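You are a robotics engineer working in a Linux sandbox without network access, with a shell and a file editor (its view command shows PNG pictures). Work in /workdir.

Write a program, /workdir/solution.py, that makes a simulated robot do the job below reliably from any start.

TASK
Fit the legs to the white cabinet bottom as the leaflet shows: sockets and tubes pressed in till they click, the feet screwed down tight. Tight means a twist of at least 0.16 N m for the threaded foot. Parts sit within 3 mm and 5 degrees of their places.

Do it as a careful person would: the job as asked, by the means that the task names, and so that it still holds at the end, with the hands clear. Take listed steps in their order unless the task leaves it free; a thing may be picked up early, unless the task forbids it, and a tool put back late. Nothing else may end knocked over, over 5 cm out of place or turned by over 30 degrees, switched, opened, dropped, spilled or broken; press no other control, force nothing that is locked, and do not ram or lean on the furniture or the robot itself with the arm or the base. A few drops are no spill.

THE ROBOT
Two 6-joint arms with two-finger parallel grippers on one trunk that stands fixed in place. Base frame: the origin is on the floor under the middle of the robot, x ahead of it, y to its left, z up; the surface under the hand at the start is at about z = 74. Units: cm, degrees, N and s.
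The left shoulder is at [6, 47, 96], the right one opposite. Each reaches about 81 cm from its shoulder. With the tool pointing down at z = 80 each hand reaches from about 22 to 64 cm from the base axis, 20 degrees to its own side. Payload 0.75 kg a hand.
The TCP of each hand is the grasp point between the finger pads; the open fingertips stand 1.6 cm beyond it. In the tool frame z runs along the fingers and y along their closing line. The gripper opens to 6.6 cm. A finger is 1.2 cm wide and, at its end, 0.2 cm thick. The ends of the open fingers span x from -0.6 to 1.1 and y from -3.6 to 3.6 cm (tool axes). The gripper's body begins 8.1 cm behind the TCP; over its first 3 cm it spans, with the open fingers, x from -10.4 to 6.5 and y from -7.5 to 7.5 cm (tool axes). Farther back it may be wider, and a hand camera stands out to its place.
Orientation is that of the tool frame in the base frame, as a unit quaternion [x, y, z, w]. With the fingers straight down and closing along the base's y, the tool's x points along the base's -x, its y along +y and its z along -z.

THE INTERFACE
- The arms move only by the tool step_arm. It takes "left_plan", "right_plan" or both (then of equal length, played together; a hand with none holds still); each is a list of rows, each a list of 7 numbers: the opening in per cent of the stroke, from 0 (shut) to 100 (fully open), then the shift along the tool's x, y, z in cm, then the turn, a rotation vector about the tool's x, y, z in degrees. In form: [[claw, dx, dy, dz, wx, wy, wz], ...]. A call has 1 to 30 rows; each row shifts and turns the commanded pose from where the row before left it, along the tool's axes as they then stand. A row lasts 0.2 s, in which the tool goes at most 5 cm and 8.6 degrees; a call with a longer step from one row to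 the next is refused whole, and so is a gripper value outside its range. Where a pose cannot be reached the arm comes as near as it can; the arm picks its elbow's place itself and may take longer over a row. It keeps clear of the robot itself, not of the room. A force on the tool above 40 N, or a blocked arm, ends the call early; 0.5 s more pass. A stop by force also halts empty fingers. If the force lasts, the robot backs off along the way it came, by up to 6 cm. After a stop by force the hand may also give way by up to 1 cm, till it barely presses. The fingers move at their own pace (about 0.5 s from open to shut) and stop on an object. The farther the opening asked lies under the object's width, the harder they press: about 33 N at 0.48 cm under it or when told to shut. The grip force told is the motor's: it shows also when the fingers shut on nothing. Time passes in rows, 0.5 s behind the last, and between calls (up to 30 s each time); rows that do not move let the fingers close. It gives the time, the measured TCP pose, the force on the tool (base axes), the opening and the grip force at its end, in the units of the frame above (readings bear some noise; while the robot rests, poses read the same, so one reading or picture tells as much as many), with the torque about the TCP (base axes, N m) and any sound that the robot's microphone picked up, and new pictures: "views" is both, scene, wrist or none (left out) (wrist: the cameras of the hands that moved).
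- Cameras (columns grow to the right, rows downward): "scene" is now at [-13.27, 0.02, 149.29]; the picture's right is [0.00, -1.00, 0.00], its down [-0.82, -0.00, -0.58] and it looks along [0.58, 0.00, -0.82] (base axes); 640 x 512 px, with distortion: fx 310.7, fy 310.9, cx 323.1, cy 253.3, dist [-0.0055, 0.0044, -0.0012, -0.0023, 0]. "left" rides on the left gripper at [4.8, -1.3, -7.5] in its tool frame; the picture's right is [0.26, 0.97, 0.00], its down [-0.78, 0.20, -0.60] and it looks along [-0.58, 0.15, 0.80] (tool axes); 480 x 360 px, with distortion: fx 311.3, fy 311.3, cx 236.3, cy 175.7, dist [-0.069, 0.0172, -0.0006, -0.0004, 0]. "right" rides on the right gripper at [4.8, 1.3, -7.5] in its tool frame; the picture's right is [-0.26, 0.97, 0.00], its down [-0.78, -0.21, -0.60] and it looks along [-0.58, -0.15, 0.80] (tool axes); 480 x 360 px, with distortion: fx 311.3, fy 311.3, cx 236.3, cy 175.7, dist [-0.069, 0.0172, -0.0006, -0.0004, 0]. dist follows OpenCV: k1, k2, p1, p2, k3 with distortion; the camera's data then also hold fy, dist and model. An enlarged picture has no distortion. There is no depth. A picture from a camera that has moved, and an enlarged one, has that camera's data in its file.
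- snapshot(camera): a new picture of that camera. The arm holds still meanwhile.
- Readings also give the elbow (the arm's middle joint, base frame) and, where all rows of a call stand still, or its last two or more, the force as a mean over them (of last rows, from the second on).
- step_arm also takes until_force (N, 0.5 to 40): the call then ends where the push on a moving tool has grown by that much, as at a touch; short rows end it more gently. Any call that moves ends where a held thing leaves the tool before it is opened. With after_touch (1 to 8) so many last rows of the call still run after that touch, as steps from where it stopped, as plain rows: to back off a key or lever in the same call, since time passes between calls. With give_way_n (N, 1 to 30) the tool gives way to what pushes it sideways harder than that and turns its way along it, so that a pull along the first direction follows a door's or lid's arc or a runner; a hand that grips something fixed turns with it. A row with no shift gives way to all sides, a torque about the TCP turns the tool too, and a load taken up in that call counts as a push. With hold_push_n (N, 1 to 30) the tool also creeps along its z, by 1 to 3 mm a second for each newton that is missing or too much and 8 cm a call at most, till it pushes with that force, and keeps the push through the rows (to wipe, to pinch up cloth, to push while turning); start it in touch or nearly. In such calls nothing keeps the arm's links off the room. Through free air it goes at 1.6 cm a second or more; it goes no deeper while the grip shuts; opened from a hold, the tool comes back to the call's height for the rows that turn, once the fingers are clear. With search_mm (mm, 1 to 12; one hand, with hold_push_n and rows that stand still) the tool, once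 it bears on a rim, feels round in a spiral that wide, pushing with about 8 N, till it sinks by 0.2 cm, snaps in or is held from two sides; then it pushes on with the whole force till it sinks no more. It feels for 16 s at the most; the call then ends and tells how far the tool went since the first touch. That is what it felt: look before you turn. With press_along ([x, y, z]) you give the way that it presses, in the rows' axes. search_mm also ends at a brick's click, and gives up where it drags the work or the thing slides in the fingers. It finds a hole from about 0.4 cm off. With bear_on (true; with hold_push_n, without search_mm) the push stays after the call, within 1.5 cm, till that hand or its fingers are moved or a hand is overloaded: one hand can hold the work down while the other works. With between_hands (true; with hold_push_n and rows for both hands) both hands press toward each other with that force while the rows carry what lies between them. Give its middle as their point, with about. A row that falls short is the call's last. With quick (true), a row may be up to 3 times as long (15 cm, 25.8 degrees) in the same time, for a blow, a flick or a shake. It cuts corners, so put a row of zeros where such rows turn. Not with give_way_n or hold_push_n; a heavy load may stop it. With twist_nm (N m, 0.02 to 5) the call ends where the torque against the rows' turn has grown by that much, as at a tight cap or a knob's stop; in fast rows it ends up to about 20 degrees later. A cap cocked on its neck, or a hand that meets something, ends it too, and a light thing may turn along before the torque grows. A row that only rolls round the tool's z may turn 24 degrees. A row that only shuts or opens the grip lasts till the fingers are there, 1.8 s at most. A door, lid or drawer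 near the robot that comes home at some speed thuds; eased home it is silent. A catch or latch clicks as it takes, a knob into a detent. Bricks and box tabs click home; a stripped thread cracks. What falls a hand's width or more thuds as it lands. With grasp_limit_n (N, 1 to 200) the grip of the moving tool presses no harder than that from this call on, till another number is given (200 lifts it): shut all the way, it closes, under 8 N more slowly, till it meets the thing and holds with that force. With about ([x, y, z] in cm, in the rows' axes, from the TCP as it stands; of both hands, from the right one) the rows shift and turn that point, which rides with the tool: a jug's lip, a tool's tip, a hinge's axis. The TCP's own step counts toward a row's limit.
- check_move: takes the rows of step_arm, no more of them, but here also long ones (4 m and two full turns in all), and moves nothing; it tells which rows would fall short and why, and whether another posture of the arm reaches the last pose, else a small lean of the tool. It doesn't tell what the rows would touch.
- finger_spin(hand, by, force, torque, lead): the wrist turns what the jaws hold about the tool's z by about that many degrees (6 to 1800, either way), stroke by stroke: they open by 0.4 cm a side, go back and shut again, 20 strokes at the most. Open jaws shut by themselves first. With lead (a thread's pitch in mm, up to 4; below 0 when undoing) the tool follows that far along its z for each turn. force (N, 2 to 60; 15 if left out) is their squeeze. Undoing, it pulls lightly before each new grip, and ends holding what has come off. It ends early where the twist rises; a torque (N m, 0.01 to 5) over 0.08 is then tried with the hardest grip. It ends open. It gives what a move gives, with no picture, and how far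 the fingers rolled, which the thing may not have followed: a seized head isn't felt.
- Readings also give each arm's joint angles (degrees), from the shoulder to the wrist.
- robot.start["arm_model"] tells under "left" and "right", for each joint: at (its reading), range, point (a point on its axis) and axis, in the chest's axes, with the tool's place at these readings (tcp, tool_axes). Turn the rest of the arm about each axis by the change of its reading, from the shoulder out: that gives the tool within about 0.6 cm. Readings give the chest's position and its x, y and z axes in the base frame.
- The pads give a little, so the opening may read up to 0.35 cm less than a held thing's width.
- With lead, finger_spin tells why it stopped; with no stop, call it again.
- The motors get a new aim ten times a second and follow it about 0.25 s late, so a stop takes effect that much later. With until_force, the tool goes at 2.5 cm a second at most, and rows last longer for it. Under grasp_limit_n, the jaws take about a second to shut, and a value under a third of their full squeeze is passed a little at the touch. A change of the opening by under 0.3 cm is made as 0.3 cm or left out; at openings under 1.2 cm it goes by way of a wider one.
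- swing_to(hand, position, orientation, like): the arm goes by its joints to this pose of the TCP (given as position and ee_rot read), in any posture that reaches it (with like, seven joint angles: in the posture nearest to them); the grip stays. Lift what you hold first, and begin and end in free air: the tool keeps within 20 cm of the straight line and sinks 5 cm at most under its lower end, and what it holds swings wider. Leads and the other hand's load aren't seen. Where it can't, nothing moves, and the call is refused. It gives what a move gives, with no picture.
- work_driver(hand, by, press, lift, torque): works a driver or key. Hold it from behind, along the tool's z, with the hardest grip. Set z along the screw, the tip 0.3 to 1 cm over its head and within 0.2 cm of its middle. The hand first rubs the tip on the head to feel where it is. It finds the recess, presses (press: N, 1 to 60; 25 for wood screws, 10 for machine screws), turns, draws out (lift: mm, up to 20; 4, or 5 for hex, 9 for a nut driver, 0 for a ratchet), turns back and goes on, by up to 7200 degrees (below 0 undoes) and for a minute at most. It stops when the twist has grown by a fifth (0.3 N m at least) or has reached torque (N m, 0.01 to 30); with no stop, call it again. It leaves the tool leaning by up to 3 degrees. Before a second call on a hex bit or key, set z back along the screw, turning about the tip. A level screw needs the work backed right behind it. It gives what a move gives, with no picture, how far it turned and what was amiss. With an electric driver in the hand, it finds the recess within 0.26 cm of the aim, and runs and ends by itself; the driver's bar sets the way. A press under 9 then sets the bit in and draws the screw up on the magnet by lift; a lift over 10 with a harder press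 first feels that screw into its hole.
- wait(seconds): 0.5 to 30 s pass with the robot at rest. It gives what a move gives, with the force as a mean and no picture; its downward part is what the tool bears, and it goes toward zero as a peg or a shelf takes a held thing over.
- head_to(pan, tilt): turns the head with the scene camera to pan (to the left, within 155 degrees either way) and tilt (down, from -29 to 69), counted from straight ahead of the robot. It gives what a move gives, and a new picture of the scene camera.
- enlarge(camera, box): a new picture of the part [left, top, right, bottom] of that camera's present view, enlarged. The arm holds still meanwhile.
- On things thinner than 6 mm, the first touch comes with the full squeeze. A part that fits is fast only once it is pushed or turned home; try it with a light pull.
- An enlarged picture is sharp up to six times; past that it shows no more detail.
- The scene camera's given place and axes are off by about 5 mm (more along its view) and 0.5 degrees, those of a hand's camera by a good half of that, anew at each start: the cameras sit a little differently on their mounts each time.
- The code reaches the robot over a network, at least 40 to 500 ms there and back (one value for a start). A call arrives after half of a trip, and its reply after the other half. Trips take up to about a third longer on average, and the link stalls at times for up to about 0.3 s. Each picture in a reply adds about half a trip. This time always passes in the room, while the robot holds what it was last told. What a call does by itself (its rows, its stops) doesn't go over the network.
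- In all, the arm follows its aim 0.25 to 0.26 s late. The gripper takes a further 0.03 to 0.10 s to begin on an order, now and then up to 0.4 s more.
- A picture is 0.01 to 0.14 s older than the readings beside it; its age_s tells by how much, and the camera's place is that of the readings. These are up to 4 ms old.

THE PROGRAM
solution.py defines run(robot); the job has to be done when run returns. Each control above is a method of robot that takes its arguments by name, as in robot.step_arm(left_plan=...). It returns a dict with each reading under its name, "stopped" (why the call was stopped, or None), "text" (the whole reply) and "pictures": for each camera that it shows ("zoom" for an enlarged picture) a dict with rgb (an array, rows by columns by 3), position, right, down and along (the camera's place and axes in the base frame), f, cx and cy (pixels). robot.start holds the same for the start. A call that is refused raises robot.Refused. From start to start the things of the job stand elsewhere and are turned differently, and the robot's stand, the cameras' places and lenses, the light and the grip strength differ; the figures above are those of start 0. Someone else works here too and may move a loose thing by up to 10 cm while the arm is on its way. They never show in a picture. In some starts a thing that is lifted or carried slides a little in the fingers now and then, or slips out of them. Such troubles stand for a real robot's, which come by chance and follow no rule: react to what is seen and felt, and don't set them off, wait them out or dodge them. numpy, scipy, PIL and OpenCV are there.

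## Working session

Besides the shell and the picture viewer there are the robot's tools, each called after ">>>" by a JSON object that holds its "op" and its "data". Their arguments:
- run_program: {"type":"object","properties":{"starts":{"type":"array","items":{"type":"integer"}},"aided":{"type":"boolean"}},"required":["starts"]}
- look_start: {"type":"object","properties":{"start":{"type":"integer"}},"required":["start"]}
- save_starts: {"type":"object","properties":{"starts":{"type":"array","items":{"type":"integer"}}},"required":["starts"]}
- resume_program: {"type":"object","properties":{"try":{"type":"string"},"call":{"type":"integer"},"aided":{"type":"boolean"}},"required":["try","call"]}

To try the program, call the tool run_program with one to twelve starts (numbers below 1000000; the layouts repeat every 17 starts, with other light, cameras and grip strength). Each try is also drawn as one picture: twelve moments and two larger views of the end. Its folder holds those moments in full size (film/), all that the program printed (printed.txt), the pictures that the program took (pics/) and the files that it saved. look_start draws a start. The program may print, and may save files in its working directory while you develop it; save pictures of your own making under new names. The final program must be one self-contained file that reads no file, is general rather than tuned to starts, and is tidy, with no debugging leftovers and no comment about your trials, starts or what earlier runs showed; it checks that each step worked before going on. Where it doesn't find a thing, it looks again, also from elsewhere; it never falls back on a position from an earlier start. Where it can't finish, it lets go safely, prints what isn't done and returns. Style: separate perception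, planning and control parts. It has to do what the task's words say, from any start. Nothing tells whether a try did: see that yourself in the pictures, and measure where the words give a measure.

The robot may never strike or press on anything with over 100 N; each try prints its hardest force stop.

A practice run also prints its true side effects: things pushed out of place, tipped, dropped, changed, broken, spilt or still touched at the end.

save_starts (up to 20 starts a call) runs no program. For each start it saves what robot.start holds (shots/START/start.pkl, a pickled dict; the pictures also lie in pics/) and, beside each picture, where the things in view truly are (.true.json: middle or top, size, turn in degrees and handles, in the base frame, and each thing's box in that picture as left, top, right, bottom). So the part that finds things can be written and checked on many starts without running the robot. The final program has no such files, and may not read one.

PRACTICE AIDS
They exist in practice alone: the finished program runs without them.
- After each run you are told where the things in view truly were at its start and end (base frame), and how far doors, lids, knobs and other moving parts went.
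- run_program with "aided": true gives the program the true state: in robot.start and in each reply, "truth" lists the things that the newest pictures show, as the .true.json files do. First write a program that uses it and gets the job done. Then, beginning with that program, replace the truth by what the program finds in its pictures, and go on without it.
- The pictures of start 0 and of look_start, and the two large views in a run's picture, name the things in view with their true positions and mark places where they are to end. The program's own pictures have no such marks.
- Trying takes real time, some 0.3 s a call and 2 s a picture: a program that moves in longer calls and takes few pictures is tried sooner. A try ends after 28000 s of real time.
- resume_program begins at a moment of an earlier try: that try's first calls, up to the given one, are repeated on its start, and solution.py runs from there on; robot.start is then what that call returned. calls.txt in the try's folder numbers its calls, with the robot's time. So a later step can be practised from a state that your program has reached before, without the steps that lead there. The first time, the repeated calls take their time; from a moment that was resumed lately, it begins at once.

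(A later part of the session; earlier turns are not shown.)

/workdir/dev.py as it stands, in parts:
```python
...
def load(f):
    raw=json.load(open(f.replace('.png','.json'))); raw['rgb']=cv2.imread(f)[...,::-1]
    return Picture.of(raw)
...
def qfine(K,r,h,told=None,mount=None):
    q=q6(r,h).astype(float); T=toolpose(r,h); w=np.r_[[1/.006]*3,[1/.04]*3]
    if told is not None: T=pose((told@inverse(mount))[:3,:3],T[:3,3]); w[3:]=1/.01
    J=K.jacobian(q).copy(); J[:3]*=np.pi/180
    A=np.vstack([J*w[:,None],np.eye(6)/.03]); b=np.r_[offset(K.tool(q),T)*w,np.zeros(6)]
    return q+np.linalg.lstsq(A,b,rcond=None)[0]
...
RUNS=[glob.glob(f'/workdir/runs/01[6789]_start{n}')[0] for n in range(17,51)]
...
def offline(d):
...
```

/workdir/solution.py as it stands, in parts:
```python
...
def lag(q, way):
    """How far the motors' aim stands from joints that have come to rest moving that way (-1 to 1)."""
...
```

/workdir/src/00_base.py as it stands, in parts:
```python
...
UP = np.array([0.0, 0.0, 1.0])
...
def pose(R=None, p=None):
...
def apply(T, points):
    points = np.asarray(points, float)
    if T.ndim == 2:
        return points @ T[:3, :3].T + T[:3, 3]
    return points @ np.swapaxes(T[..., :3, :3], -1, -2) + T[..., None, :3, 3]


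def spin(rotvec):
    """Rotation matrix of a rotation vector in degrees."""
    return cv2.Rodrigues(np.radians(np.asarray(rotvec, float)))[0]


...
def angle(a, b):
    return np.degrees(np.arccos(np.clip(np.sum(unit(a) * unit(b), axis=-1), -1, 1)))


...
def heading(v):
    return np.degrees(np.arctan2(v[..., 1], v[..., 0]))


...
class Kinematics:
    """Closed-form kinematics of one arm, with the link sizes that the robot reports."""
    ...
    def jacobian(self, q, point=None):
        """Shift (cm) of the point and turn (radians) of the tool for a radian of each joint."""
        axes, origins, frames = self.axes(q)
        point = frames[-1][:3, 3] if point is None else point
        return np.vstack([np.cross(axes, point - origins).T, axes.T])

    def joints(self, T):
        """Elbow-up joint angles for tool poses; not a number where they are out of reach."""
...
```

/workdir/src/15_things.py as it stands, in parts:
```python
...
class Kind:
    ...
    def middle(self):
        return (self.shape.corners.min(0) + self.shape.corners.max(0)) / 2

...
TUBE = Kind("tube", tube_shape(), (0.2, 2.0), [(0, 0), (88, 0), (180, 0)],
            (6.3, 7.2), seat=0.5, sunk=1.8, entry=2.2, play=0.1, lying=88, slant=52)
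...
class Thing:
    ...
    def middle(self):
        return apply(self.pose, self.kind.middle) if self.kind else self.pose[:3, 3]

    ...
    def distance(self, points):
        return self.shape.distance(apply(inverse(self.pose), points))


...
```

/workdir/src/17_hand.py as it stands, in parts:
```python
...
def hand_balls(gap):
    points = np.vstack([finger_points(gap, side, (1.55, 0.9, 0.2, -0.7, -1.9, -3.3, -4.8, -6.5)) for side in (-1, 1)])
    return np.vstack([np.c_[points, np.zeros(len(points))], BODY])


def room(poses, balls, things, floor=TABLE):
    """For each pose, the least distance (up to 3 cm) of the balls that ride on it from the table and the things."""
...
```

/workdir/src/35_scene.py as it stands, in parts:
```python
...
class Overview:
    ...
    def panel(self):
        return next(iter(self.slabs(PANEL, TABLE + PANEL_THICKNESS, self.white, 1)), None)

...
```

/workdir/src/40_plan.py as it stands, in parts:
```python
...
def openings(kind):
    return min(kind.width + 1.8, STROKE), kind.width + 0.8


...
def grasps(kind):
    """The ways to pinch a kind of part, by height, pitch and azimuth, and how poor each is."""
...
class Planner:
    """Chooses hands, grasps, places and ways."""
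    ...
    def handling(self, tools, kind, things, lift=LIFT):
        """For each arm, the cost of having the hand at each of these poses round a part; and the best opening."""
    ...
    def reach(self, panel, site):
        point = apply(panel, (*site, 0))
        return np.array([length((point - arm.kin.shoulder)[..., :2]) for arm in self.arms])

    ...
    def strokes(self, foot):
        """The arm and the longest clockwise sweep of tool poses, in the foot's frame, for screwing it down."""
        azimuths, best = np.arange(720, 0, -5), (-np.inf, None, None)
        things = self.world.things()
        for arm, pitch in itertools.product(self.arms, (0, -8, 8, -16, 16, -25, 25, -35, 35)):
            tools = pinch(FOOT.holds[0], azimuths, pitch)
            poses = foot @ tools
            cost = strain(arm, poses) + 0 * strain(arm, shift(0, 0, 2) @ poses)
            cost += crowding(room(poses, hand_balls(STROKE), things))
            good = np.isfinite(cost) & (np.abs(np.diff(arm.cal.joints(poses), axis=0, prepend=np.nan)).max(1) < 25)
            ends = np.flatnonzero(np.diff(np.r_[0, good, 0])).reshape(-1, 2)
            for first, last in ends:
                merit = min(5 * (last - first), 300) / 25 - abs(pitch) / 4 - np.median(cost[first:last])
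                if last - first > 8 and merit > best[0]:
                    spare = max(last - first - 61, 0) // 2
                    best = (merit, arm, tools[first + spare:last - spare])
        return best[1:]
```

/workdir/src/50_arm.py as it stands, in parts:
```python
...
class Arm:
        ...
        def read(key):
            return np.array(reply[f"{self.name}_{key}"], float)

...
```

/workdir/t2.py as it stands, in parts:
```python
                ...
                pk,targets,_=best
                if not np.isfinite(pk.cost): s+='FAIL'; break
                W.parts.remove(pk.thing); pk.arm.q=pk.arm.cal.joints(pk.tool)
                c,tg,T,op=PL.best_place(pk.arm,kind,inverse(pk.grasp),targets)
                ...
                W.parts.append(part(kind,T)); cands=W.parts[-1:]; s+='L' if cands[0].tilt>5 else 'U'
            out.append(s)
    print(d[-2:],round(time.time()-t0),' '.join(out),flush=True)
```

```bash
cd /workdir && cat exp/e17.py exp/e16.py exp/e15.py exp/e14.py; cat mont.py
```

```text
def go(robot):
    for h in ('left','right'):
        A=Arm(robot,h); r=A.follow([[-25,-16,110,0,86,0]],pace=1.3)
    r=robot.head_to(pan=0,tilt=52); p=Picture.of(r['pictures']['scene'])
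    (l,t),(r_,b)=p.project([(80,0,74),(16,0,74)])
    (l,_),(r_,_)=p.project([(30,66,74),(30,-66,74)])
    h=b-t; w=h*1.25
    print(l,r_,t,b,w)
    for u in np.linspace(max(l,0),min(r_,639)-w,3 if (r_-l)<2.9*w else 4): robot.enlarge(camera='scene',box=[int(u),int(t),int(u+w),int(b)])
def go(robot):
    for h in ('left','right'):
        A=Arm(robot,h); r=A.follow([[-25,-16,110,0,86,0]],pace=1.3); print(A.q,r['stopped'])
    r=robot.head_to(pan=0,tilt=48); p=Picture(r['pictures']['scene'])
    u,v=p.pixels(apply(inverse(p.told),[46,0,77]))
    for k in (-1,0,1): robot.enlarge(camera='scene',box=[int(u)-80+156*k,int(v)-64,int(u)+80+156*k,int(v)+64])
def go(robot):
    A=Arm(robot,'left'); A.cal.x=np.array(CAL0['left'])
    G=pinch((50.5,25.9,76.7+2.0),-15,30); A.swing(A.cal.joints(shift(0,0,10)@G)); print(A.q)
    H=inverse(pick(A,G,5.8,views='wrist'))@shift(50.5,25.9,76.7)@turn('z',-90)
    near(robot.snapshot(camera='left'),'leg socket',A.tool[:3,3]); print(offset(np.eye(4),A.tool@H))
    PN=shift(51,0,75.8)@turn('z',-90)
    site=PN@shift(-9,7.8,0); P=site@inverse(H); hover(A,P,2,'wrist'); print(A.q)
    for d in ([.15,0,0,0,0,0],[-.15,0,0,0,0,0],[0,.15,0,0,0,0],[0,-.15,0,0,0,0],[.3,0,0,0,0,0],[0,-.3,0,0,0,0],[0,0,0,0,0,3],[0,0,0,0,0,-6],[0,0,0,4,0,0],[0,0,0,0,0,0]):
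        site=panel(robot)@shift(-9,7.8,0); P=nudge(site,np.array(d))@inverse(H)
        A.line(shift(0,0,2.6)@P,pace=.5); A.line(shift(0,0,1.5)@P,pace=.3); a=offset(site,A.tool@H)
        base=A.aim+A.cal.joints(shift(0,0,.1)@P)-A.cal.joints(shift(0,0,1.5)@P)
        A.send(np.linspace(A.aim,base,6)[1:]); print(d,'from',a,'to',offset(site,A.tool@H),A.force)
        if any(d): A.line(shift(0,0,3)@P,pace=.5)
    press(A,site[:3,3],P); r=leave(A,5.8); near(r,'leg socket',A.tool[:3,3]); site=panel(robot)@shift(-9,7.8,0)
    A.line(shift(0,0,6)@A.tool)
    G=pinch((59.5,26.5,81.5),-20,35); A.line(shift(0,0,9)@G); H=inverse(pick(A,G,5.2,8))@shift(59.5,26.5,74.9)@turn('z',-20)
    site=shift(*site[:2,3],75.8+.5)@turn('z',-36); P=site@inverse(H)
    r=hover(A,P,2.7,'both'); near(r,'leg tube',A.tool[:3,3]); print(A.q)
    for d in ([.15,0,0,0,0,0],[0,-.15,0,0,0,0],[-.3,0,0,0,0,0],[0,.3,0,0,0,0],[0,0,0,4,0,0],[0,0,0,0,0,0]):
        site=shift(*(panel(robot)@shift(-9,7.8,0))[:2,3],76.3)@turn('z',-36); P=nudge(site,np.array(d))@inverse(H)
        A.line(shift(0,0,3.6)@P,pace=.5); A.line(shift(0,0,2.5)@P,pace=.3); a=offset(site,A.tool@H)
        base=A.aim+A.cal.joints(shift(0,0,.1)@P)-A.cal.joints(shift(0,0,2.5)@P)
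        A.send(np.linspace(A.aim,base,8)[1:]); print(d,'from',a,'to',offset(site,A.tool@H),A.force)
        if any(d): A.line(shift(0,0,4)@P,pace=.5)
    press(A,site[:3,3],P); r=leave(A,5.2); near(r,'leg tube',A.tool[:3,3]); c=(panel(robot)@shift(-9,7.8,0))[:3,3]
    B=Arm(robot,'right'); B.cal.x=np.array(CAL0['right'])
    A.line(shift(0,0,5)@A.tool); A.line(down((45,25,98),-30))
    G=down((41.9,-24.8,76.7+1.8),0); B.swing(B.cal.joints(shift(0,0,10)@G)); H=inverse(pick(B,G,6.6,8,'wrist'))@shift(41.9,-24.8,76.7)
    P=shift(51,-2,77.4)@turn('z',45)@inverse(H)
    if not np.isfinite(B.cal.joints(shift(0,0,5)@P)).all(): P=shift(35,-3,75.6)@turn('z',45)@inverse(H)
    hover(B,P,1); tell('put',B,B.line(P,pace=.3),P); r=leave(B,6.6); near(r,'threaded foot',B.tool[:3,3])
    f=min([t for t in r['truth'] if t['name']=='threaded foot'],key=lambda t:length(np.array(t['centre'])-P[:3,3]))['centre']
    B.line(down((35,-30,100),20))
    G=pinch((f[0],f[1],75.6+.75),-58,35); A.line(shift(0,0,18)@G); H=inverse(pick(A,G,6.6,16,'wrist'))@shift(f[0],f[1],75.6)@turn('z',-58)
    site=shift(c[0],c[1],75.8+8.5)@turn('z',-10); P=site@inverse(H)
    r=hover(A,P,2.2,'both'); near(r,'threaded foot',A.tool[:3,3])
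    for z in (1.7,1.3,1.0): r=A.line(shift(0,0,z)@P,pace=.3); tell('in',A,r,P)
    r=A.send([A.aim],views='both'); near(r,'threaded foot',A.tool[:3,3])
    print('calls',len(robot.log)-1,'H',H.round(3).tolist(),'c',c,'aim',A.aim.round(3).tolist())
def go(robot):
    A=Arm(robot,'left'); A.cal.x=np.array(CAL0['left'])
    A.aim=np.array([44.211, 41.32, 60.926, 1.543, 79.699, -2.316]) if False else A.q+np.array([-0.19,0.22,0.48,0.08,-1.06,-0.33])
    A.opening=0
    A.send([A.q+lag(A.q,np.array([0,1,0,0,0,0]))]*2)
    A.grip(6.6)
    c=np.array([43.2,9.0]); z=85.5+1.55
    def at(yaw,z): return down((c[0],c[1],z),yaw)
    def arc(a,b,z,**kw):
        return A.follow([A.cal.joints(at(y,z)) for y in np.linspace(a,b,int(abs(a-b)/5)+2)],**kw)
    arc(-45,100,z)
    for i in range(8):
        tell('grip',A,A.grip(0),at(100,z))
        for a in range(100,-180,-70):
            r=arc(a,a-70,z,twist_nm=.3); print('  ',a-70,offset(at(a-70,z),A.tool),'tq',A.torque,'F',A.force,r['stopped'],r.get('heard'))
            if r['stopped']: break
        print(r['text'] if r['stopped'] else '')
        near(robot.snapshot(camera='left'),'threaded foot',A.tool[:3,3])
        if r['stopped']: break
        A.grip(6.6); z-=.25; arc(-180,100,z)
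    print('calls',len(robot.log)-1)
    for k in range(6):
        r=A.note(robot.step_arm(left_plan=[[0,0,0,0,0,0,1.0]]+[[0,0,0,0,0,0,0]]*2)); print(k,A.q,A.torque,r.get('heard'))
    near(robot.snapshot(camera='left'),'threaded foot',A.tool[:3,3])
    A.resync(); leave(A,6.6)
import sys
from PIL import Image, ImageDraw
def mont(files,out,cols=2,scale=1.0,label=True):
    ims=[Image.open(f).convert('RGB') if isinstance(f,str) else Image.fromarray(f) for f in files]
    ims=[i.resize((int(i.width*scale),int(i.height*scale)),Image.LANCZOS) for i in ims]
    w=max(i.width for i in ims);h=max(i.height for i in ims)
    rows=(len(ims)+cols-1)//cols
    M=Image.new('RGB',(w*cols,h*rows))
    for k,i in enumerate(ims):
        if label and isinstance(files[k],str): ImageDraw.Draw(i).text((3,3),files[k].split('/')[-1],fill=(255,255,0))
        M.paste(i,((k%cols)*w,(k//cols)*h))
    M.save(out)
if __name__=='__main__':
    mont(sys.argv[4:],sys.argv[1],int(sys.argv[2]),float(sys.argv[3]))
```

View /workdir/start0/pics/000_scene.png

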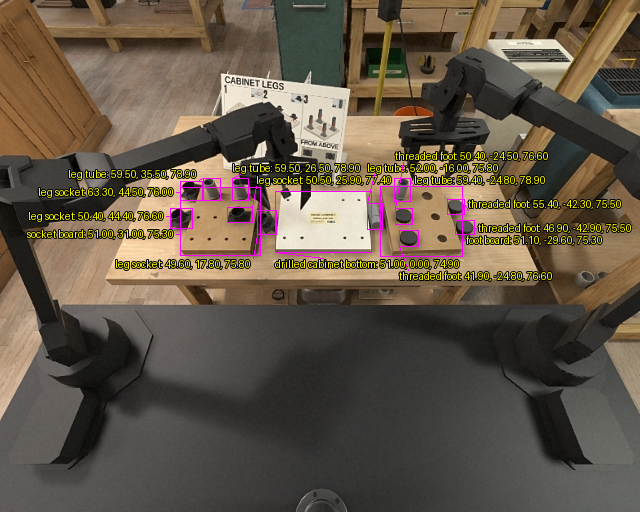

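```bash
cd /workdir && sed -i 's/cost = strain(arm, poses) + 0 \* strain(arm, shift(0, 0, 2) @ poses)/cost = strain(arm, poses) + 0.1 * strain(arm, shift(0, 0, 2) @ poses)/' src/40_plan.py && python3 - <<'E'
s=open('t2.py').read()
s=s.replace("if not np.isfinite(pk.cost): s+='FAIL'; break","""if not np.isfinite(pk.cost):
                    s+='FAIL'+str([(c.middle.round(1).tolist(),int(c.tilt)) for c in cands])+str(PL.reach(W.panel.pose,site).round()); W.legs[site].append(kind); W.parts.remove(cands[0]); break""")
s=s.replace("            out.append(s)","            else: s+='LOOP'; W.legs[site].append(kind); W.parts.remove(cands[0])\n            out.append(s)")
open('t2.py','w').write(s)
E
(timeout 570 python3 t2.py 17 18 19 20 21 22 23 24 25 > o1.txt 2>&1 &  timeout 570 python3 t2.py 26 27 28 29 30 31 32 33 > o2.txt 2>&1; wait); cat o1.txt o2.txt
```

```text
34 39 l0(1>0) drag[-10.   2.   0.] [57, 47, 56, 46] l8(16>20)Ur0(0>0) l0(0>0) l1(6>10) r0(10>10) l0(1>0) l1(10>10) r23(3>15)Lr12(43>45) r1(8>10)[310,0] r8(9>10)Ul1(0>0)[310,0] r2(2>0)[310,0] r5(17>20)[310,0]
35 247 l0(0>0) drag[-10.   2.   0.] [50, 40, 56, 47] l0(0>0) l7(0>0)Ur0(0>0) l3(24>20) r21(15>2)Ll11(28>60)Ul0(0>0) r27(36>60n)Ur0(0>0) l34(1>2n)Ll11(28>60)Ul0(0>0) FAIL[([54.8, 12.8, 75.9], 89)][64. 41.] r3(18>20)[305,0] r2(42>10)[310,0] r2(2>0)[310,0] r2(2>0)[310,0]
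36 80 l0(0>0) drag[-10.   6.   0.] [59, 48, 49, 35] l1(9>10) l0(1>0) l1(23>10) l0(9>10) r8(10>10)Ul1(10>10) r29(1>2n)Ll11(58>30) FAIL[([64.3, 28.1, 75.9], 92)][36. 77.] r10(27>45)[160,8] r10(3>0)Ul1(10>10)[310,0] r1(8>10)[310,0] r8(2>0)Ul1(10>10)[310,0]
37 81 l0(32>0) drag[-6.  0.  0.] [46, 43, 57, 54] l6(21>20) l1(31>0) l7(30>30) r0(0>0) l0(0>0) r36(30>2n)Lr11(58>30) FAIL[([58.1, 48.2, 75.9], 92)][44. 60.] r1(10>10)[310,0] r8(26>30)[310,0] r2(4>0)[310,0] r10(12>45)[310,0]
43 89 l0(0>0) drag[-10.   4.   0.] [49, 39, 57, 48] l0(1>0) l7(10>10)Ur0(0>0) l3(22>20) l0(0>0) r0(1>0) r22(15>2n)Lr10(58>30) FAIL[([55.8, 8.3, 75.9], 92)][65. 39.] r3(29>20)[310,0] r2(42>10)[310,0] r3(31>20)[310,0] r5(41>10)[310,0]
44 241 l0(0>0) drag[-8. -3. -8.] [50, 47, 64, 58] l10(0>0)Ur3(20>20) l0(1>0) l1(23>10) r21(3>15)Lr10(58>30) l34(30>2n)Ll10(58>30) FAIL[([62.9, 24.4, 75.9], 92), ([62.7, -15.0, 75.9], 92)][61. 51.] FAIL[([62.7, -15.0, 75.9], 92)][47. 63.] r4(22>20n)[95,25] r9(31>20)Ul1(10>10)[310,0] r2(2>0)[310,0] r7(25>30)[310,0]
45 85 l0(1>0) drag[-10.   0.   0.] [54, 44, 53, 43] r3(41>10) l1(31>0) l2(27>10) l4(30>30) l0(0>0) r24(15>2n)Lr11(58>30) FAIL[([58.8, -42.7, 75.9], 92)][44. 61.] r1(3>0)[310,0] r8(28>30)[300,0] r9(8>45)[310,0] r19(9>60)Ul0(0>0)[305,0]
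46 74 l1(5>10) drag[-9.  0.  0.] [50, 38, 62, 53] l3(17>20) l7(23>10)Ur0(0>0) l10(38>45)Ur0(0>0) l2(20>20) r16(36>60n)Ur0(0>0) r17(36>60)Ur0(0>0) l36(15>2n)Ll12(43>45) r2(18>20)[100,16] r2(2>0)[305,0] r10(21>45)[310,0] r14(25>9)Lr3(32>20)[310,0]
```

```bash
cd /workdir && cat o1.txt o2.txt | cut -c1-60 && ls v | head -80
```

```text
34 39 l0(1>0) drag[-10.   2.   0.] [57, 47, 56, 46] l8(16>20
35 247 l0(0>0) drag[-10.   2.   0.] [50, 40, 56, 47] l0(0>0)
36 80 l0(0>0) drag[-10.   6.   0.] [59, 48, 49, 35] l1(9>10)
37 81 l0(32>0) drag[-6.  0.  0.] [46, 43, 57, 54] l6(21>20) 
43 89 l0(0>0) drag[-10.   4.   0.] [49, 39, 57, 48] l0(1>0) 
44 241 l0(0>0) drag[-8. -3. -8.] [50, 47, 64, 58] l10(0>0)Ur
45 85 l0(1>0) drag[-10.   0.   0.] [54, 44, 53, 43] r3(41>10
46 74 l1(5>10) drag[-9.  0.  0.] [50, 38, 62, 53] l3(17>20) 
a.png
a0.png
a9.png
b.png
s15.png
s17.png
s18.png
s19.png
s20.png
s21.png
s22.png
s23.png
s24.png
s25.png
s26.png
s27.png
s28.png
s29.png
s3.png
s30.png
s31.png
s32.png
s33.png
s34.png
s35.png
s36.png
s37.png
s38.png
s39.png
s40.png
s41.png
s42.png
s43.png
s44.png
s45.png
s46.png
s47.png
s48.png
s49.png
s50.png
s6.png
```

```bash
cd /workdir && cat > t3.py <<'E'
from dev import *
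for a in sys.argv[1:]:
    d=RUNS[int(a)]
    W,arms=offline(d); PL=Planner(W,arms)
    for p in W.parts:
        if p.tilt>60 or p.kind is not TUBE and p.tilt>10:
            things=W.things(p); tools,own=grasps(p.kind)
            costs,op=PL.handling(p.pose@tools,p.kind,things)
            c=np.min([costs[a]+own for a in arms],0); k=np.unravel_index(np.argmin(c),c.shape)
            T=p.pose@tools; gap=room(T,hand_balls(openings(p.kind)[1]),things); tl=angle(T[...,:3,2],-UP)
            near=min(t.distance(apply(p.pose,p.shape.corners)).min() for t in things)
            print(d[-2:],p.kind.name,p.middle.round(1),int(p.tilt),'axis',int(heading(p.pose[:3,2])),'cost',c.min().round(1),'n',np.isfinite(c).sum(),'bestgap',gap[(tl<60)&np.isfinite(own)].max().round(2),'near',near.round(2))
E
python3 t3.py $(seq 17 33)
```

```text
34 socket [49.7 16.9 75.9] 30 axis 115 cost 0.3 n 149 bestgap 1.63 near 0.13
34 socket [50.7 43.5 76.6] 14 axis 88 cost 0.0 n 358 bestgap 2.86 near -0.06
34 tube [ 52.  -16.9  75.9] 92 axis 3 cost inf n 0 bestgap -0.42 near 0.08
35 tube [ 46.2 -23.2  75.9] 92 axis -160 cost 12.3 n 18 bestgap -0.12 near 0.36
35 tube [36.2 13.8 75.9] 88 axis 9 cost 10.6 n 14 bestgap -0.03 near 0.39
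35 tube [54.8 12.8 75.9] 89 axis -14 cost inf n 0 bestgap 0.71 near 0.42
35 tube [ 62.5 -24.1  75.9] 89 axis -42 cost 3.3 n 12 bestgap 1.07 near 1.83
35 socket [52.4 40.3 76.1] 31 axis 41 cost 0.2 n 283 bestgap 2.34 near 0.32
35 foot [ 37.4 -49.4  75.9] 51 axis -91 cost 0.8 n 302 bestgap 1.77 near 0.98
36 socket [57.6 55.7 75.9] 30 axis 154 cost 0.3 n 262 bestgap 2.05 near 0.65
36 tube [64.3 28.1 75.9] 92 axis -14 cost inf n 0 bestgap 0.9 near 0.25
36 tube [49.4 -8.2 75.9] 89 axis 0 cost 10.9 n 5 bestgap 0.39 near 1.01
36 foot [60.9 -9.1 75.9] 22 axis 100 cost 1.3 n 19 bestgap 1.62 near -0.0
37 socket [49.9 21.7 75.9] 31 axis -71 cost 0.3 n 161 bestgap 2.16 near 1.19
37 socket [35.1 21.4 75.9] 31 axis -44 cost 0.3 n 342 bestgap 2.35 near 0.25
37 socket [59.3 22.8 75.9] 31 axis -66 cost 0.5 n 63 bestgap 2.44 near 1.28
37 tube [ 54.3 -39.3  75.9] 92 axis 177 cost 18.7 n 2 bestgap -0.34 near 0.31
37 socket [51.4 51.  76. ] 30 axis 11 cost 0.3 n 190 bestgap 1.7 near 0.33
37 tube [58.1 48.2 75.9] 92 axis -177 cost inf n 0 bestgap -0.46 near -0.07
37 foot [ 41.  -14.1  75.9] 50 axis 90 cost 0.7 n 120 bestgap 1.68 near 0.92
37 foot [ 42.  -39.1  75.8] 19 axis -86 cost 0.3 n 386 bestgap 1.75 near -0.02
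37 foot [ 32.4 -40.1  75.9] 51 axis -114 cost 1.1 n 287 bestgap 1.56 near 1.25
38 socket [37.  15.1 75.9] 30 axis -90 cost 0.3 n 323 bestgap 2.55 near 1.05
38 tube [ 41.8 -23.1  75.9] 92 axis 175 cost 4.3 n 46 bestgap 0.5 near 1.34
38 tube [63.1 43.7 76. ] 87 axis 122 cost 1.6 n 66 bestgap 1.22 near 7.15
38 tube [ 51.7 -23.4  75.9] 92 axis -8 cost 11.9 n 4 bestgap -0.11 near 0.57
38 socket [53.  14.5 75.9] 31 axis -62 cost 0.5 n 75 bestgap 2.19 near 0.84
38 tube [50.5 41.9 75.9] 88 axis -36 cost 8.2 n 16 bestgap 0.1 near 0.15
38 foot [ 33.6 -23.3  75.9] 38 axis 122 cost 0.6 n 372 bestgap 1.43 near 1.31
38 foot [ 50.2 -49.4  76. ] 55 axis -86 cost 0.9 n 242 bestgap 1.74 near 1.11
38 foot [ 39.4 -49.8  75.9] 53 axis -79 cost 0.8 n 259 bestgap 1.65 near 1.34
39 socket [41.8 18.6 75.9] 30 axis -150 cost 0.3 n 334 bestgap 2.38 near 0.68
39 socket [61.2 17.  75.9] 31 axis -91 cost 1.1 n 43 bestgap 2.08 near 0.82
39 tube [ 54.7 -18.8  75.9] 91 axis -179 cost 16.9 n 5 bestgap -0.25 near 0.29
39 tube [65.1 43.8 75.9] 92 axis 165 cost 2.1 n 46 bestgap 0.81 near 0.39
39 socket [57.  44.8 76. ] 31 axis 40 cost 0.3 n 160 bestgap 1.94 near 0.42
39 socket [46.6 44.8 76. ] 31 axis 34 cost 0.3 n 352 bestgap 2.11 near 0.42
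39 foot [ 61.6 -44.   75.9] 52 axis -88 cost 0.8 n 122 bestgap 1.72 near 1.0
40 tube [46.  13.9 75.9] 92 axis 10 cost 18.1 n 2 bestgap -0.15 near 0.33
40 socket [60.4 13.  75.9] 31 axis -85 cost 1.1 n 32 bestgap 1.85 near 0.81
40 socket [67.5 12.1 75.9] 31 axis -131 cost 23.5 n 1 bestgap 1.86 near 0.28
40 socket [44.  39.3 75.9] 31 axis 90 cost 0.3 n 349 bestgap 2.51 near 0.51
40 tube [ 59.9 -48.3  75.9] 92 axis -9 cost 5.0 n 8 bestgap 0.38 near 0.58
40 socket [58.  42.5 76.5] 91 axis 92 cost 2.1 n 50 bestgap 1.43 near 3.73
41 tube [ 48.6 -28.3  75.9] 92 axis -165 cost 17.5 n 4 bestgap -0.29 near 0.05
41 tube [46.8  8.  75.9] 93 axis 169 cost 11.7 n 20 bestgap -0.1 near 0.56
41 socket [35.6 34.7 75.9] 31 axis 66 cost 0.3 n 361 bestgap 2.41 near 0.22
41 socket [50.1 35.3 75.9] 31 axis 61 cost 0.3 n 325 bestgap 2.46 near 0.66
41 tube [ 46.5 -53.5  75.9] 89 axis -1 cost 8.9 n 32 bestgap 0.07 near 0.53
41 foot [ 58.4 -28.3  75.9] 49 axis 78 cost 0.9 n 67 bestgap 1.58 near 0.91
41 foot [ 60.6 -49.6  75.9] 52 axis -8 cost 1.2 n 78 bestgap 1.58 near 1.05
42 tube [ 31.7 -43.2  75.9] 92 axis 135 cost 3.2 n 53 bestgap 0.87 near 1.72
42 tube [53.2 17.4 75.9] 89 axis -18 cost 7.0 n 10 bestgap 0.23 near 0.46
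42 foot [ 39.  -19.2  75.9] 22 axis 99 cost 0.4 n 376 bestgap 1.3 near -0.09
42 socket [58.9 45.7 75.9] 32 axis 61 cost 0.3 n 161 bestgap 2.42 near 0.46
42 foot [ 59.7 -17.7  75.9] 50 axis 83 cost 1.5 n 36 bestgap 1.63 near 1.15
42 tube [50.3 44.3 75.9] 88 axis 0 cost 12.3 n 18 bestgap -0.24 near 0.02
43 tube [55.8  8.3 75.9] 92 axis -15 cost inf n 0 bestgap 0.49 near 0.24
43 tube [ 50.8 -53.7  75.9] 89 axis 0 cost 4.9 n 27 bestgap 0.36 near 0.99
43 socket [45.7 35.2 75.9] 31 axis -10 cost 0.3 n 222 bestgap 1.58 near 0.22
43 foot [ 37.7 -28.1  75.9] 49 axis 91 cost 0.7 n 187 bestgap 1.86 near 0.73
43 foot [ 52.9 -27.4  75.9] 50 axis 97 cost 0.8 n 99 bestgap 1.51 near 0.98
43 foot [ 39.8 -53.   75.9] 49 axis -147 cost 2.0 n 167 bestgap 0.4 near 0.08
43 foot [ 33.8 -53.8  75.9] 51 axis -84 cost 1.0 n 276 bestgap 1.0 near 1.08
44 tube [ 45.2 -13.   75.9] 92 axis 9 cost 2.7 n 20 bestgap 0.91 near 1.58
44 tube [62.9 24.4 75.9] 92 axis 6 cost inf n 0 bestgap 0.48 near 0.54
44 tube [ 62.7 -15.   75.9] 92 axis -5 cost inf n 0 bestgap 0.32 near 1.22
44 socket [60.2 49.4 75.9] 30 axis 96 cost 0.3 n 258 bestgap 1.54 near 0.17
44 foot [ 37.5 -38.3  75.9] 50 axis -147 cost 1.1 n 265 bestgap 1.53 near 0.4
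44 tube [51.8 48.6 75.9] 92 axis 0 cost 16.4 n 6 bestgap -0.27 near 0.39
44 foot [ 51.2 -40.1  75.9] 50 axis -95 cost 1.6 n 256 bestgap 0.75 near 0.69
45 socket [31.7 19.6 75.9] 31 axis -101 cost 0.3 n 371 bestgap 2.52 near 0.82
45 socket [44.2 18.1 75.9] 31 axis 177 cost 0.6 n 238 bestgap 1.33 near -0.04
45 tube [ 48.6 -43.3  75.9] 92 axis 177 cost 6.2 n 26 bestgap 0.22 near 1.02
45 socket [50.4 46.7 75.9] 31 axis 92 cost 0.3 n 326 bestgap 2.54 near 1.35
45 tube [ 58.8 -42.7  75.9] 92 axis 169 cost inf n 0 bestgap -0.45 near 0.02
45 foot [ 41.8 -17.6  75.9] 51 axis 74 cost 0.7 n 108 bestgap 1.52 near 0.91
45 foot [ 52.6 -17.7  75.9] 49 axis 96 cost 0.8 n 77 bestgap 1.67 near 0.75
46 socket [35.2 25.3 75.9] 30 axis -179 cost 0.3 n 308 bestgap 2.47 near 0.23
46 socket [60.4  7.8 75.9] 31 axis -89 cost 1.9 n 14 bestgap 2.04 near 0.75
46 socket [60.9 34.2 76.6] 14 axis 87 cost 0.0 n 275 bestgap 2.78 near -0.05
46 tube [50.4  7.8 75.9] 89 axis -6 cost 16.5 n 2 bestgap 0.55 near 0.92
46 tube [ 64.  -53.1  75.9] 92 axis -155 cost 5.1 n 41 bestgap 0.31 near 0.75
46 tube [ 57.4 -55.4  75.9] 92 axis 100 cost 6.5 n 18 bestgap 0.17 near 0.01
46 socket [49.4 34.9 75.9] 31 axis 100 cost 0.3 n 340 bestgap 2.54 near 1.13
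46 foot [ 51.6 -28.2  75.9] 49 axis 93 cost 0.7 n 134 bestgap 1.74 near 1.08
46 foot [ 66.9 -45.   75.9] 45 axis 9 cost 1.5 n 40 bestgap 1.76 near 1.38
47 socket [37.4 56.5 75.9] 30 axis 124 cost 0.3 n 357 bestgap 2.34 near 0.1
47 tube [59.3 30.2 75.9] 92 axis -146 cost 3.7 n 30 bestgap 0.44 near 0.6
47 foot [45.9 -8.4 75.9] 22 axis 89 cost 0.4 n 168 bestgap 1.52 near 0.03
48 socket [30.1 14.2 75.9] 31 axis -164 cost 0.3 n 368 bestgap 2.46 near 1.03
48 socket [54.8 13.2 75.9] 30 axis -107 cost 0.4 n 88 bestgap 1.61 near 0.5
48 socket [29.9 37.8 75.9] 31 axis 167 cost 0.9 n 243 bestgap 2.54 near 0.55
48 tube [ 36.2 -22.7  75.9] 92 axis 174 cost 5.8 n 52 bestgap 0.25 near 0.4
48 tube [44.7 13.7 75.9] 92 axis 175 cost 5.2 n 29 bestgap 0.32 near 1.22
48 tube [54.7 39.9 75.9] 92 axis -13 cost 13.9 n 2 bestgap -0.18 near 0.22
48 foot [ 47.  -22.4  75.9] 49 axis 94 cost 0.7 n 134 bestgap 1.75 near 0.76
48 foot [ 58.1 -47.7  75.9] 51 axis -90 cost 0.8 n 195 bestgap 1.8 near 0.74
49 socket [36.6 33.8 75.9] 31 axis 118 cost 0.4 n 313 bestgap 2.53 near 0.92
49 tube [60.7 34.  75.9] 89 axis -6 cost 9.3 n 7 bestgap 0.06 near 0.7
49 socket [48.9 35.  75.9] 31 axis 113 cost 0.3 n 317 bestgap 2.46 near 0.47
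49 tube [57.4  8.1 75.9] 89 axis 14 cost inf n 0 bestgap -0.01 near 0.38
49 tube [ 64.  -28.6  75.9] 89 axis 0 cost inf n 0 bestgap 0.28 near 0.48
49 foot [ 35.6 -48.2  75.9] 37 axis 140 cost 0.7 n 349 bestgap 1.29 near 0.74
49 foot [ 51.7 -28.9  75.9] 22 axis 81 cost 0.4 n 306 bestgap 1.71 near 0.06
49 socket [44.   6.  76.3] 93 axis -88 cost 3.9 n 11 bestgap 0.29 near 0.03
50 socket [31.9 43.4 75.9] 31 axis -176 cost 0.8 n 239 bestgap 1.61 near 0.18
50 tube [ 44.8 -11.9  75.9] 92 axis -5 cost 18.3 n 2 bestgap -0.18 near 0.45
50 socket [61.7 22.5 75.9] 31 axis -58 cost 1.1 n 38 bestgap 2.12 near 1.09
50 tube [42.6 44.6 75.9] 88 axis -5 cost 12.4 n 19 bestgap -0.24 near -0.11
50 foot [ 41.  -37.1  76. ] 56 axis -74 cost 0.9 n 253 bestgap 1.43 near 1.03
```

```bash
cd /workdir && python3 mont.py v/a.png 2 0.6 v/s35.png v/s37.png v/s41.png v/s44.png v/s49.png v/s40.png
```

```text
(no output)
```

View /workdir/v/a.png

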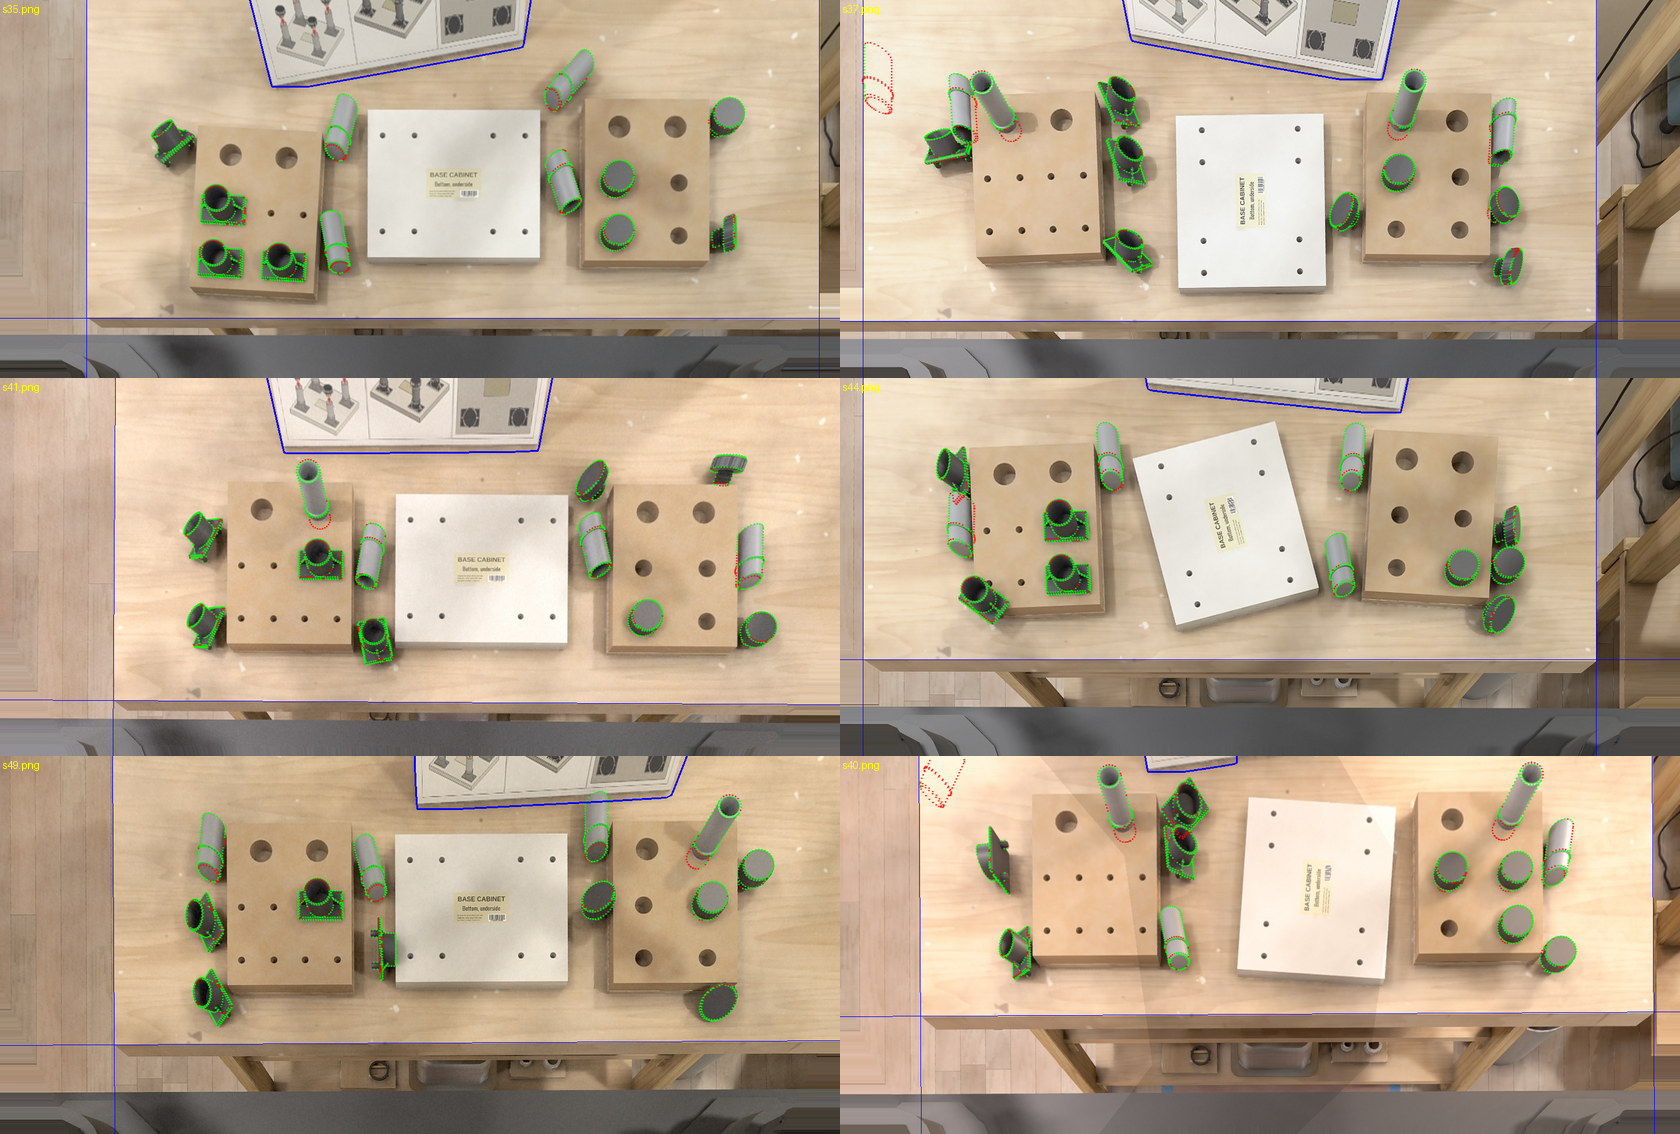

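```bash
cd /workdir && cat st2.py; python3 - <<'E'
import pickle
L=pickle.load(open('/workdir/runs/015_start0/log.pkl','rb'))
for n,kw,r in L:
    if n=='snapshot': print(r.keys(), r['pictures']['left'].keys()); print(r['text'][:900]); break
for n,kw,r in L[5:7]:
    print(n,r.keys()); print(r['text'])
E
```

```text
from dev import *
L=pickle.load(open(sys.argv[1]+'/log.pkl','rb')); st=L[0][2]; h='left'
K=Kinematics(st['arm_model'][h],np.array([0,0,96.]))
A=[];Q=[]
for n,kw,r in L[1:]:
    if n=='swing_to': cmd=pose(Rotation.from_quat(kw['orientation']).as_matrix(),kw['position'])
    elif n=='step_arm':
        for row in kw[h+'_plan']: cmd=cmd@pose(spin(row[4:]),row[1:4])
    A.append(K.joints(cmd));Q.append(qfine(K,r,h))
A=np.array(A);Q=np.array(Q)
from PIL import Image,ImageDraw
im=Image.new('RGB',(1200,800),'white');d=ImageDraw.Draw(im)
n=50
for j in range(6):
    ox,oy=j%3*400,j//3*400; d.rectangle([ox,oy,ox+400,oy+400],outline='black'); m=A[1,j]-.6
    d.text((ox+4,oy+4),f'j{j+1} base {m:.2f} grid .1',fill='black')
    for g in range(0,30): d.line([(ox,oy+400-g*13),(ox+400,oy+400-g*13)],fill=(230,230,230))
    for X,c in ((A,'blue'),(Q,'red')): d.line([(ox+i*8,oy+400-(X[i,j]-m)*130) for i in range(1,n)],fill=c)
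im.save('v/a.png')
dict_keys(['stopped', 'text', 'taken', 'truth', 'pictures']) dict_keys(['position', 'right', 'down', 'along', 'f', 'cx', 'cy', 'fy', 'dist', 'model', 'age_s'])
taken
step_arm dict_keys(['stopped', 'text', 'time', 'left_position', 'left_ee_rot', 'left_force', 'left_mean force', 'left_wrist_torque', 'left_finger_gap', 'left_finger_force', 'left_joint angles', 'left_elbow', 'right_position', 'right_ee_rot', 'right_force', 'right_mean force', 'right_wrist_torque', 'right_finger_gap', 'right_finger_force', 'right_joint angles', 'right_elbow', "left joints allow a turn about the tool's z of", 'chest position', 'chest axes', 'head pan, tilt', 'truth', 'pictures'])
time: 7.6
left_position: [50.85, 26.87, 79.24]
left_ee_rot: [0.124, 0.962, -0.022, 0.241]
left_force: [-3.9, 2.0, 6.2]
left_mean force: [-0.54, 1.62, 6.52]
left_wrist_torque: [-0.28, -0.1, -0.07]
left_finger_gap: 4.09
left_finger_force: 32.9
left_joint angles: [26.9, 29.5, 0.0, 108.6, -24.7, 16.0, 34.3]
left_elbow: [23.8, 37.98, 119.2]
right_position: [35.67, -21.92, 107.38]
right_ee_rot: [-0.002, 1.0, -0.005, -0.003]
right_force: [-0.4, -1.5, -0.2]
right_mean force: [-0.93, -1.33, -0.84]
right_wrist_torque: [0.09, 0.0, 0.0]
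right_finger_gap: 6.6
right_finger_force: 0.1
right_joint angles: [40.3, 6.1, 0.0, 79.7, -0.2, 94.8, 40.1]
right_elbow: [13.0, -41.09, 125.19]
left joints allow a turn about the tool's z of: [210.0, -140.0]
chest position: [-0.01, 0.01, 95.99]
chest axes: [[1.0, 0.0, 0.0001], [0.0, 1.0, 0.0], [-0.0001, 0.0, 1.0]]
head pan, tilt: [0.2, 54.8]
step_arm dict_keys(['stopped', 'text', 'time', 'left_position', 'left_ee_rot', 'left_force', 'left_wrist_torque', 'left_finger_gap', 'left_finger_force', 'left_joint angles', 'left_elbow', 'right_position', 'right_ee_rot', 'right_force', 'right_wrist_torque', 'right_finger_gap', 'right_finger_force', 'right_joint angles', 'right_elbow', "left joints allow a turn about the tool's z of", 'chest position', 'chest axes', 'head pan, tilt', 'truth', 'pictures'])
time: 9.5
left_position: [50.57, 26.6, 86.16]
left_ee_rot: [0.129, 0.962, -0.027, 0.238]
left_force: [-0.2, -0.3, -6.7]
left_wrist_torque: [-0.08, -0.14, -0.06]
left_finger_gap: 4.01
left_finger_force: 30.2
left_joint angles: [27.0, 20.5, 0.0, 106.8, -13.4, 26.3, 22.3]
left_elbow: [20.3, 39.69, 121.99]
right_position: [35.67, -21.92, 107.38]
right_ee_rot: [-0.002, 1.0, -0.005, -0.003]
right_force: [-0.5, -0.9, -0.3]
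right_wrist_torque: [0.06, -0.03, 0.02]
right_finger_gap: 6.6
right_finger_force: 0.0
right_joint angles: [40.3, 6.1, 0.0, 79.7, -0.2, 94.8, 40.1]
right_elbow: [13.0, -41.09, 125.19]
left joints allow a turn about the tool's z of: [200.0, -150.0]
chest position: [0.0, 0.01, 95.99]
chest axes: [[1.0, 0.0, 0.0], [0.0, 1.0, 0.0], [0.0, 0.0, 1.0]]
head pan, tilt: [0.2, 54.8]
```

```bash
cd /workdir && cat > an3.py <<'E'
from dev import *
rows=[]
for run in sys.argv[1:]:
    L=pickle.load(open(run+'/log.pkl','rb')); st=L[0][2]
    for h in ('left','right'):
        K=Kinematics(st['arm_model'][h],np.array([0,0,96.])); cmd=None
        for n,kw,r in L[1:]:
            if 'refused' in r: continue
            if n=='swing_to' and kw['hand']==h: cmd=pose(Rotation.from_quat(kw['orientation']).as_matrix(),kw['position'])
            elif n=='step_arm' and h+'_plan' in kw and cmd is not None:
                for row in kw[h+'_plan']: cmd=cmd@pose(spin(row[4:]),row[1:4])
                if r['stopped']: cmd=None; continue
            else: continue
            q=qfine(K,r,h); a=K.joints(cmd); J=K.jacobian(q).copy(); J[:3]/=100
            tau=J.T@np.r_[r[h+'_force'],r[h+'_wrist_torque']]
            rows.append(np.r_[q,a-q,tau,lag(q,0),int(run[5:8]),r['time']])
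R=np.array(rows); R=R[np.isfinite(R).all(1)]; print(len(R))
for j in range(6):
    y=R[:,6+j]-R[:,18+j]; X=np.c_[R[:,12+j],np.ones(len(R))]
    c=least_squares(lambda c:X@c-y,[0,0],loss='cauchy',f_scale=.1).x; e=X@c-y
    print(j,'deg/Nm',c.round(3),'K',(57.3/c[0]).round(1),'res med',np.median(abs(e)).round(3),'p90',np.percentile(abs(e),90).round(3),'max',abs(e).max().round(2),'spread y',y.std().round(2))
pickle.dump(R,open('v/R.pkl','wb'))
E
python3 an3.py runs/008_start0 runs/008_start14 runs/008_start17 runs/009_start0 runs/012_start0 runs/015_start0
```

```text
512
0 deg/Nm [-0.08 -0.03] K -697.9 res med 0.136 p90 0.287 max 0.53 spread y 0.18
1 deg/Nm [0.01 1.08] K 7436.1 res med 1.181 p90 2.449 max 5.22 spread y 1.36
2 deg/Nm [-0.15  0.07] K -392.1 res med 0.211 p90 0.661 max 3.31 spread y 0.64
3 deg/Nm [ 0.13 -0.02] K 443.5 res med 0.191 p90 0.514 max 1.53 spread y 0.33
4 deg/Nm [ 0.06 -0.08] K 905.7 res med 0.227 p90 0.654 max 3.13 spread y 0.5
5 deg/Nm [-3.32 -0.02] K -17.2 res med 0.196 p90 0.519 max 1.86 spread y 0.39
```

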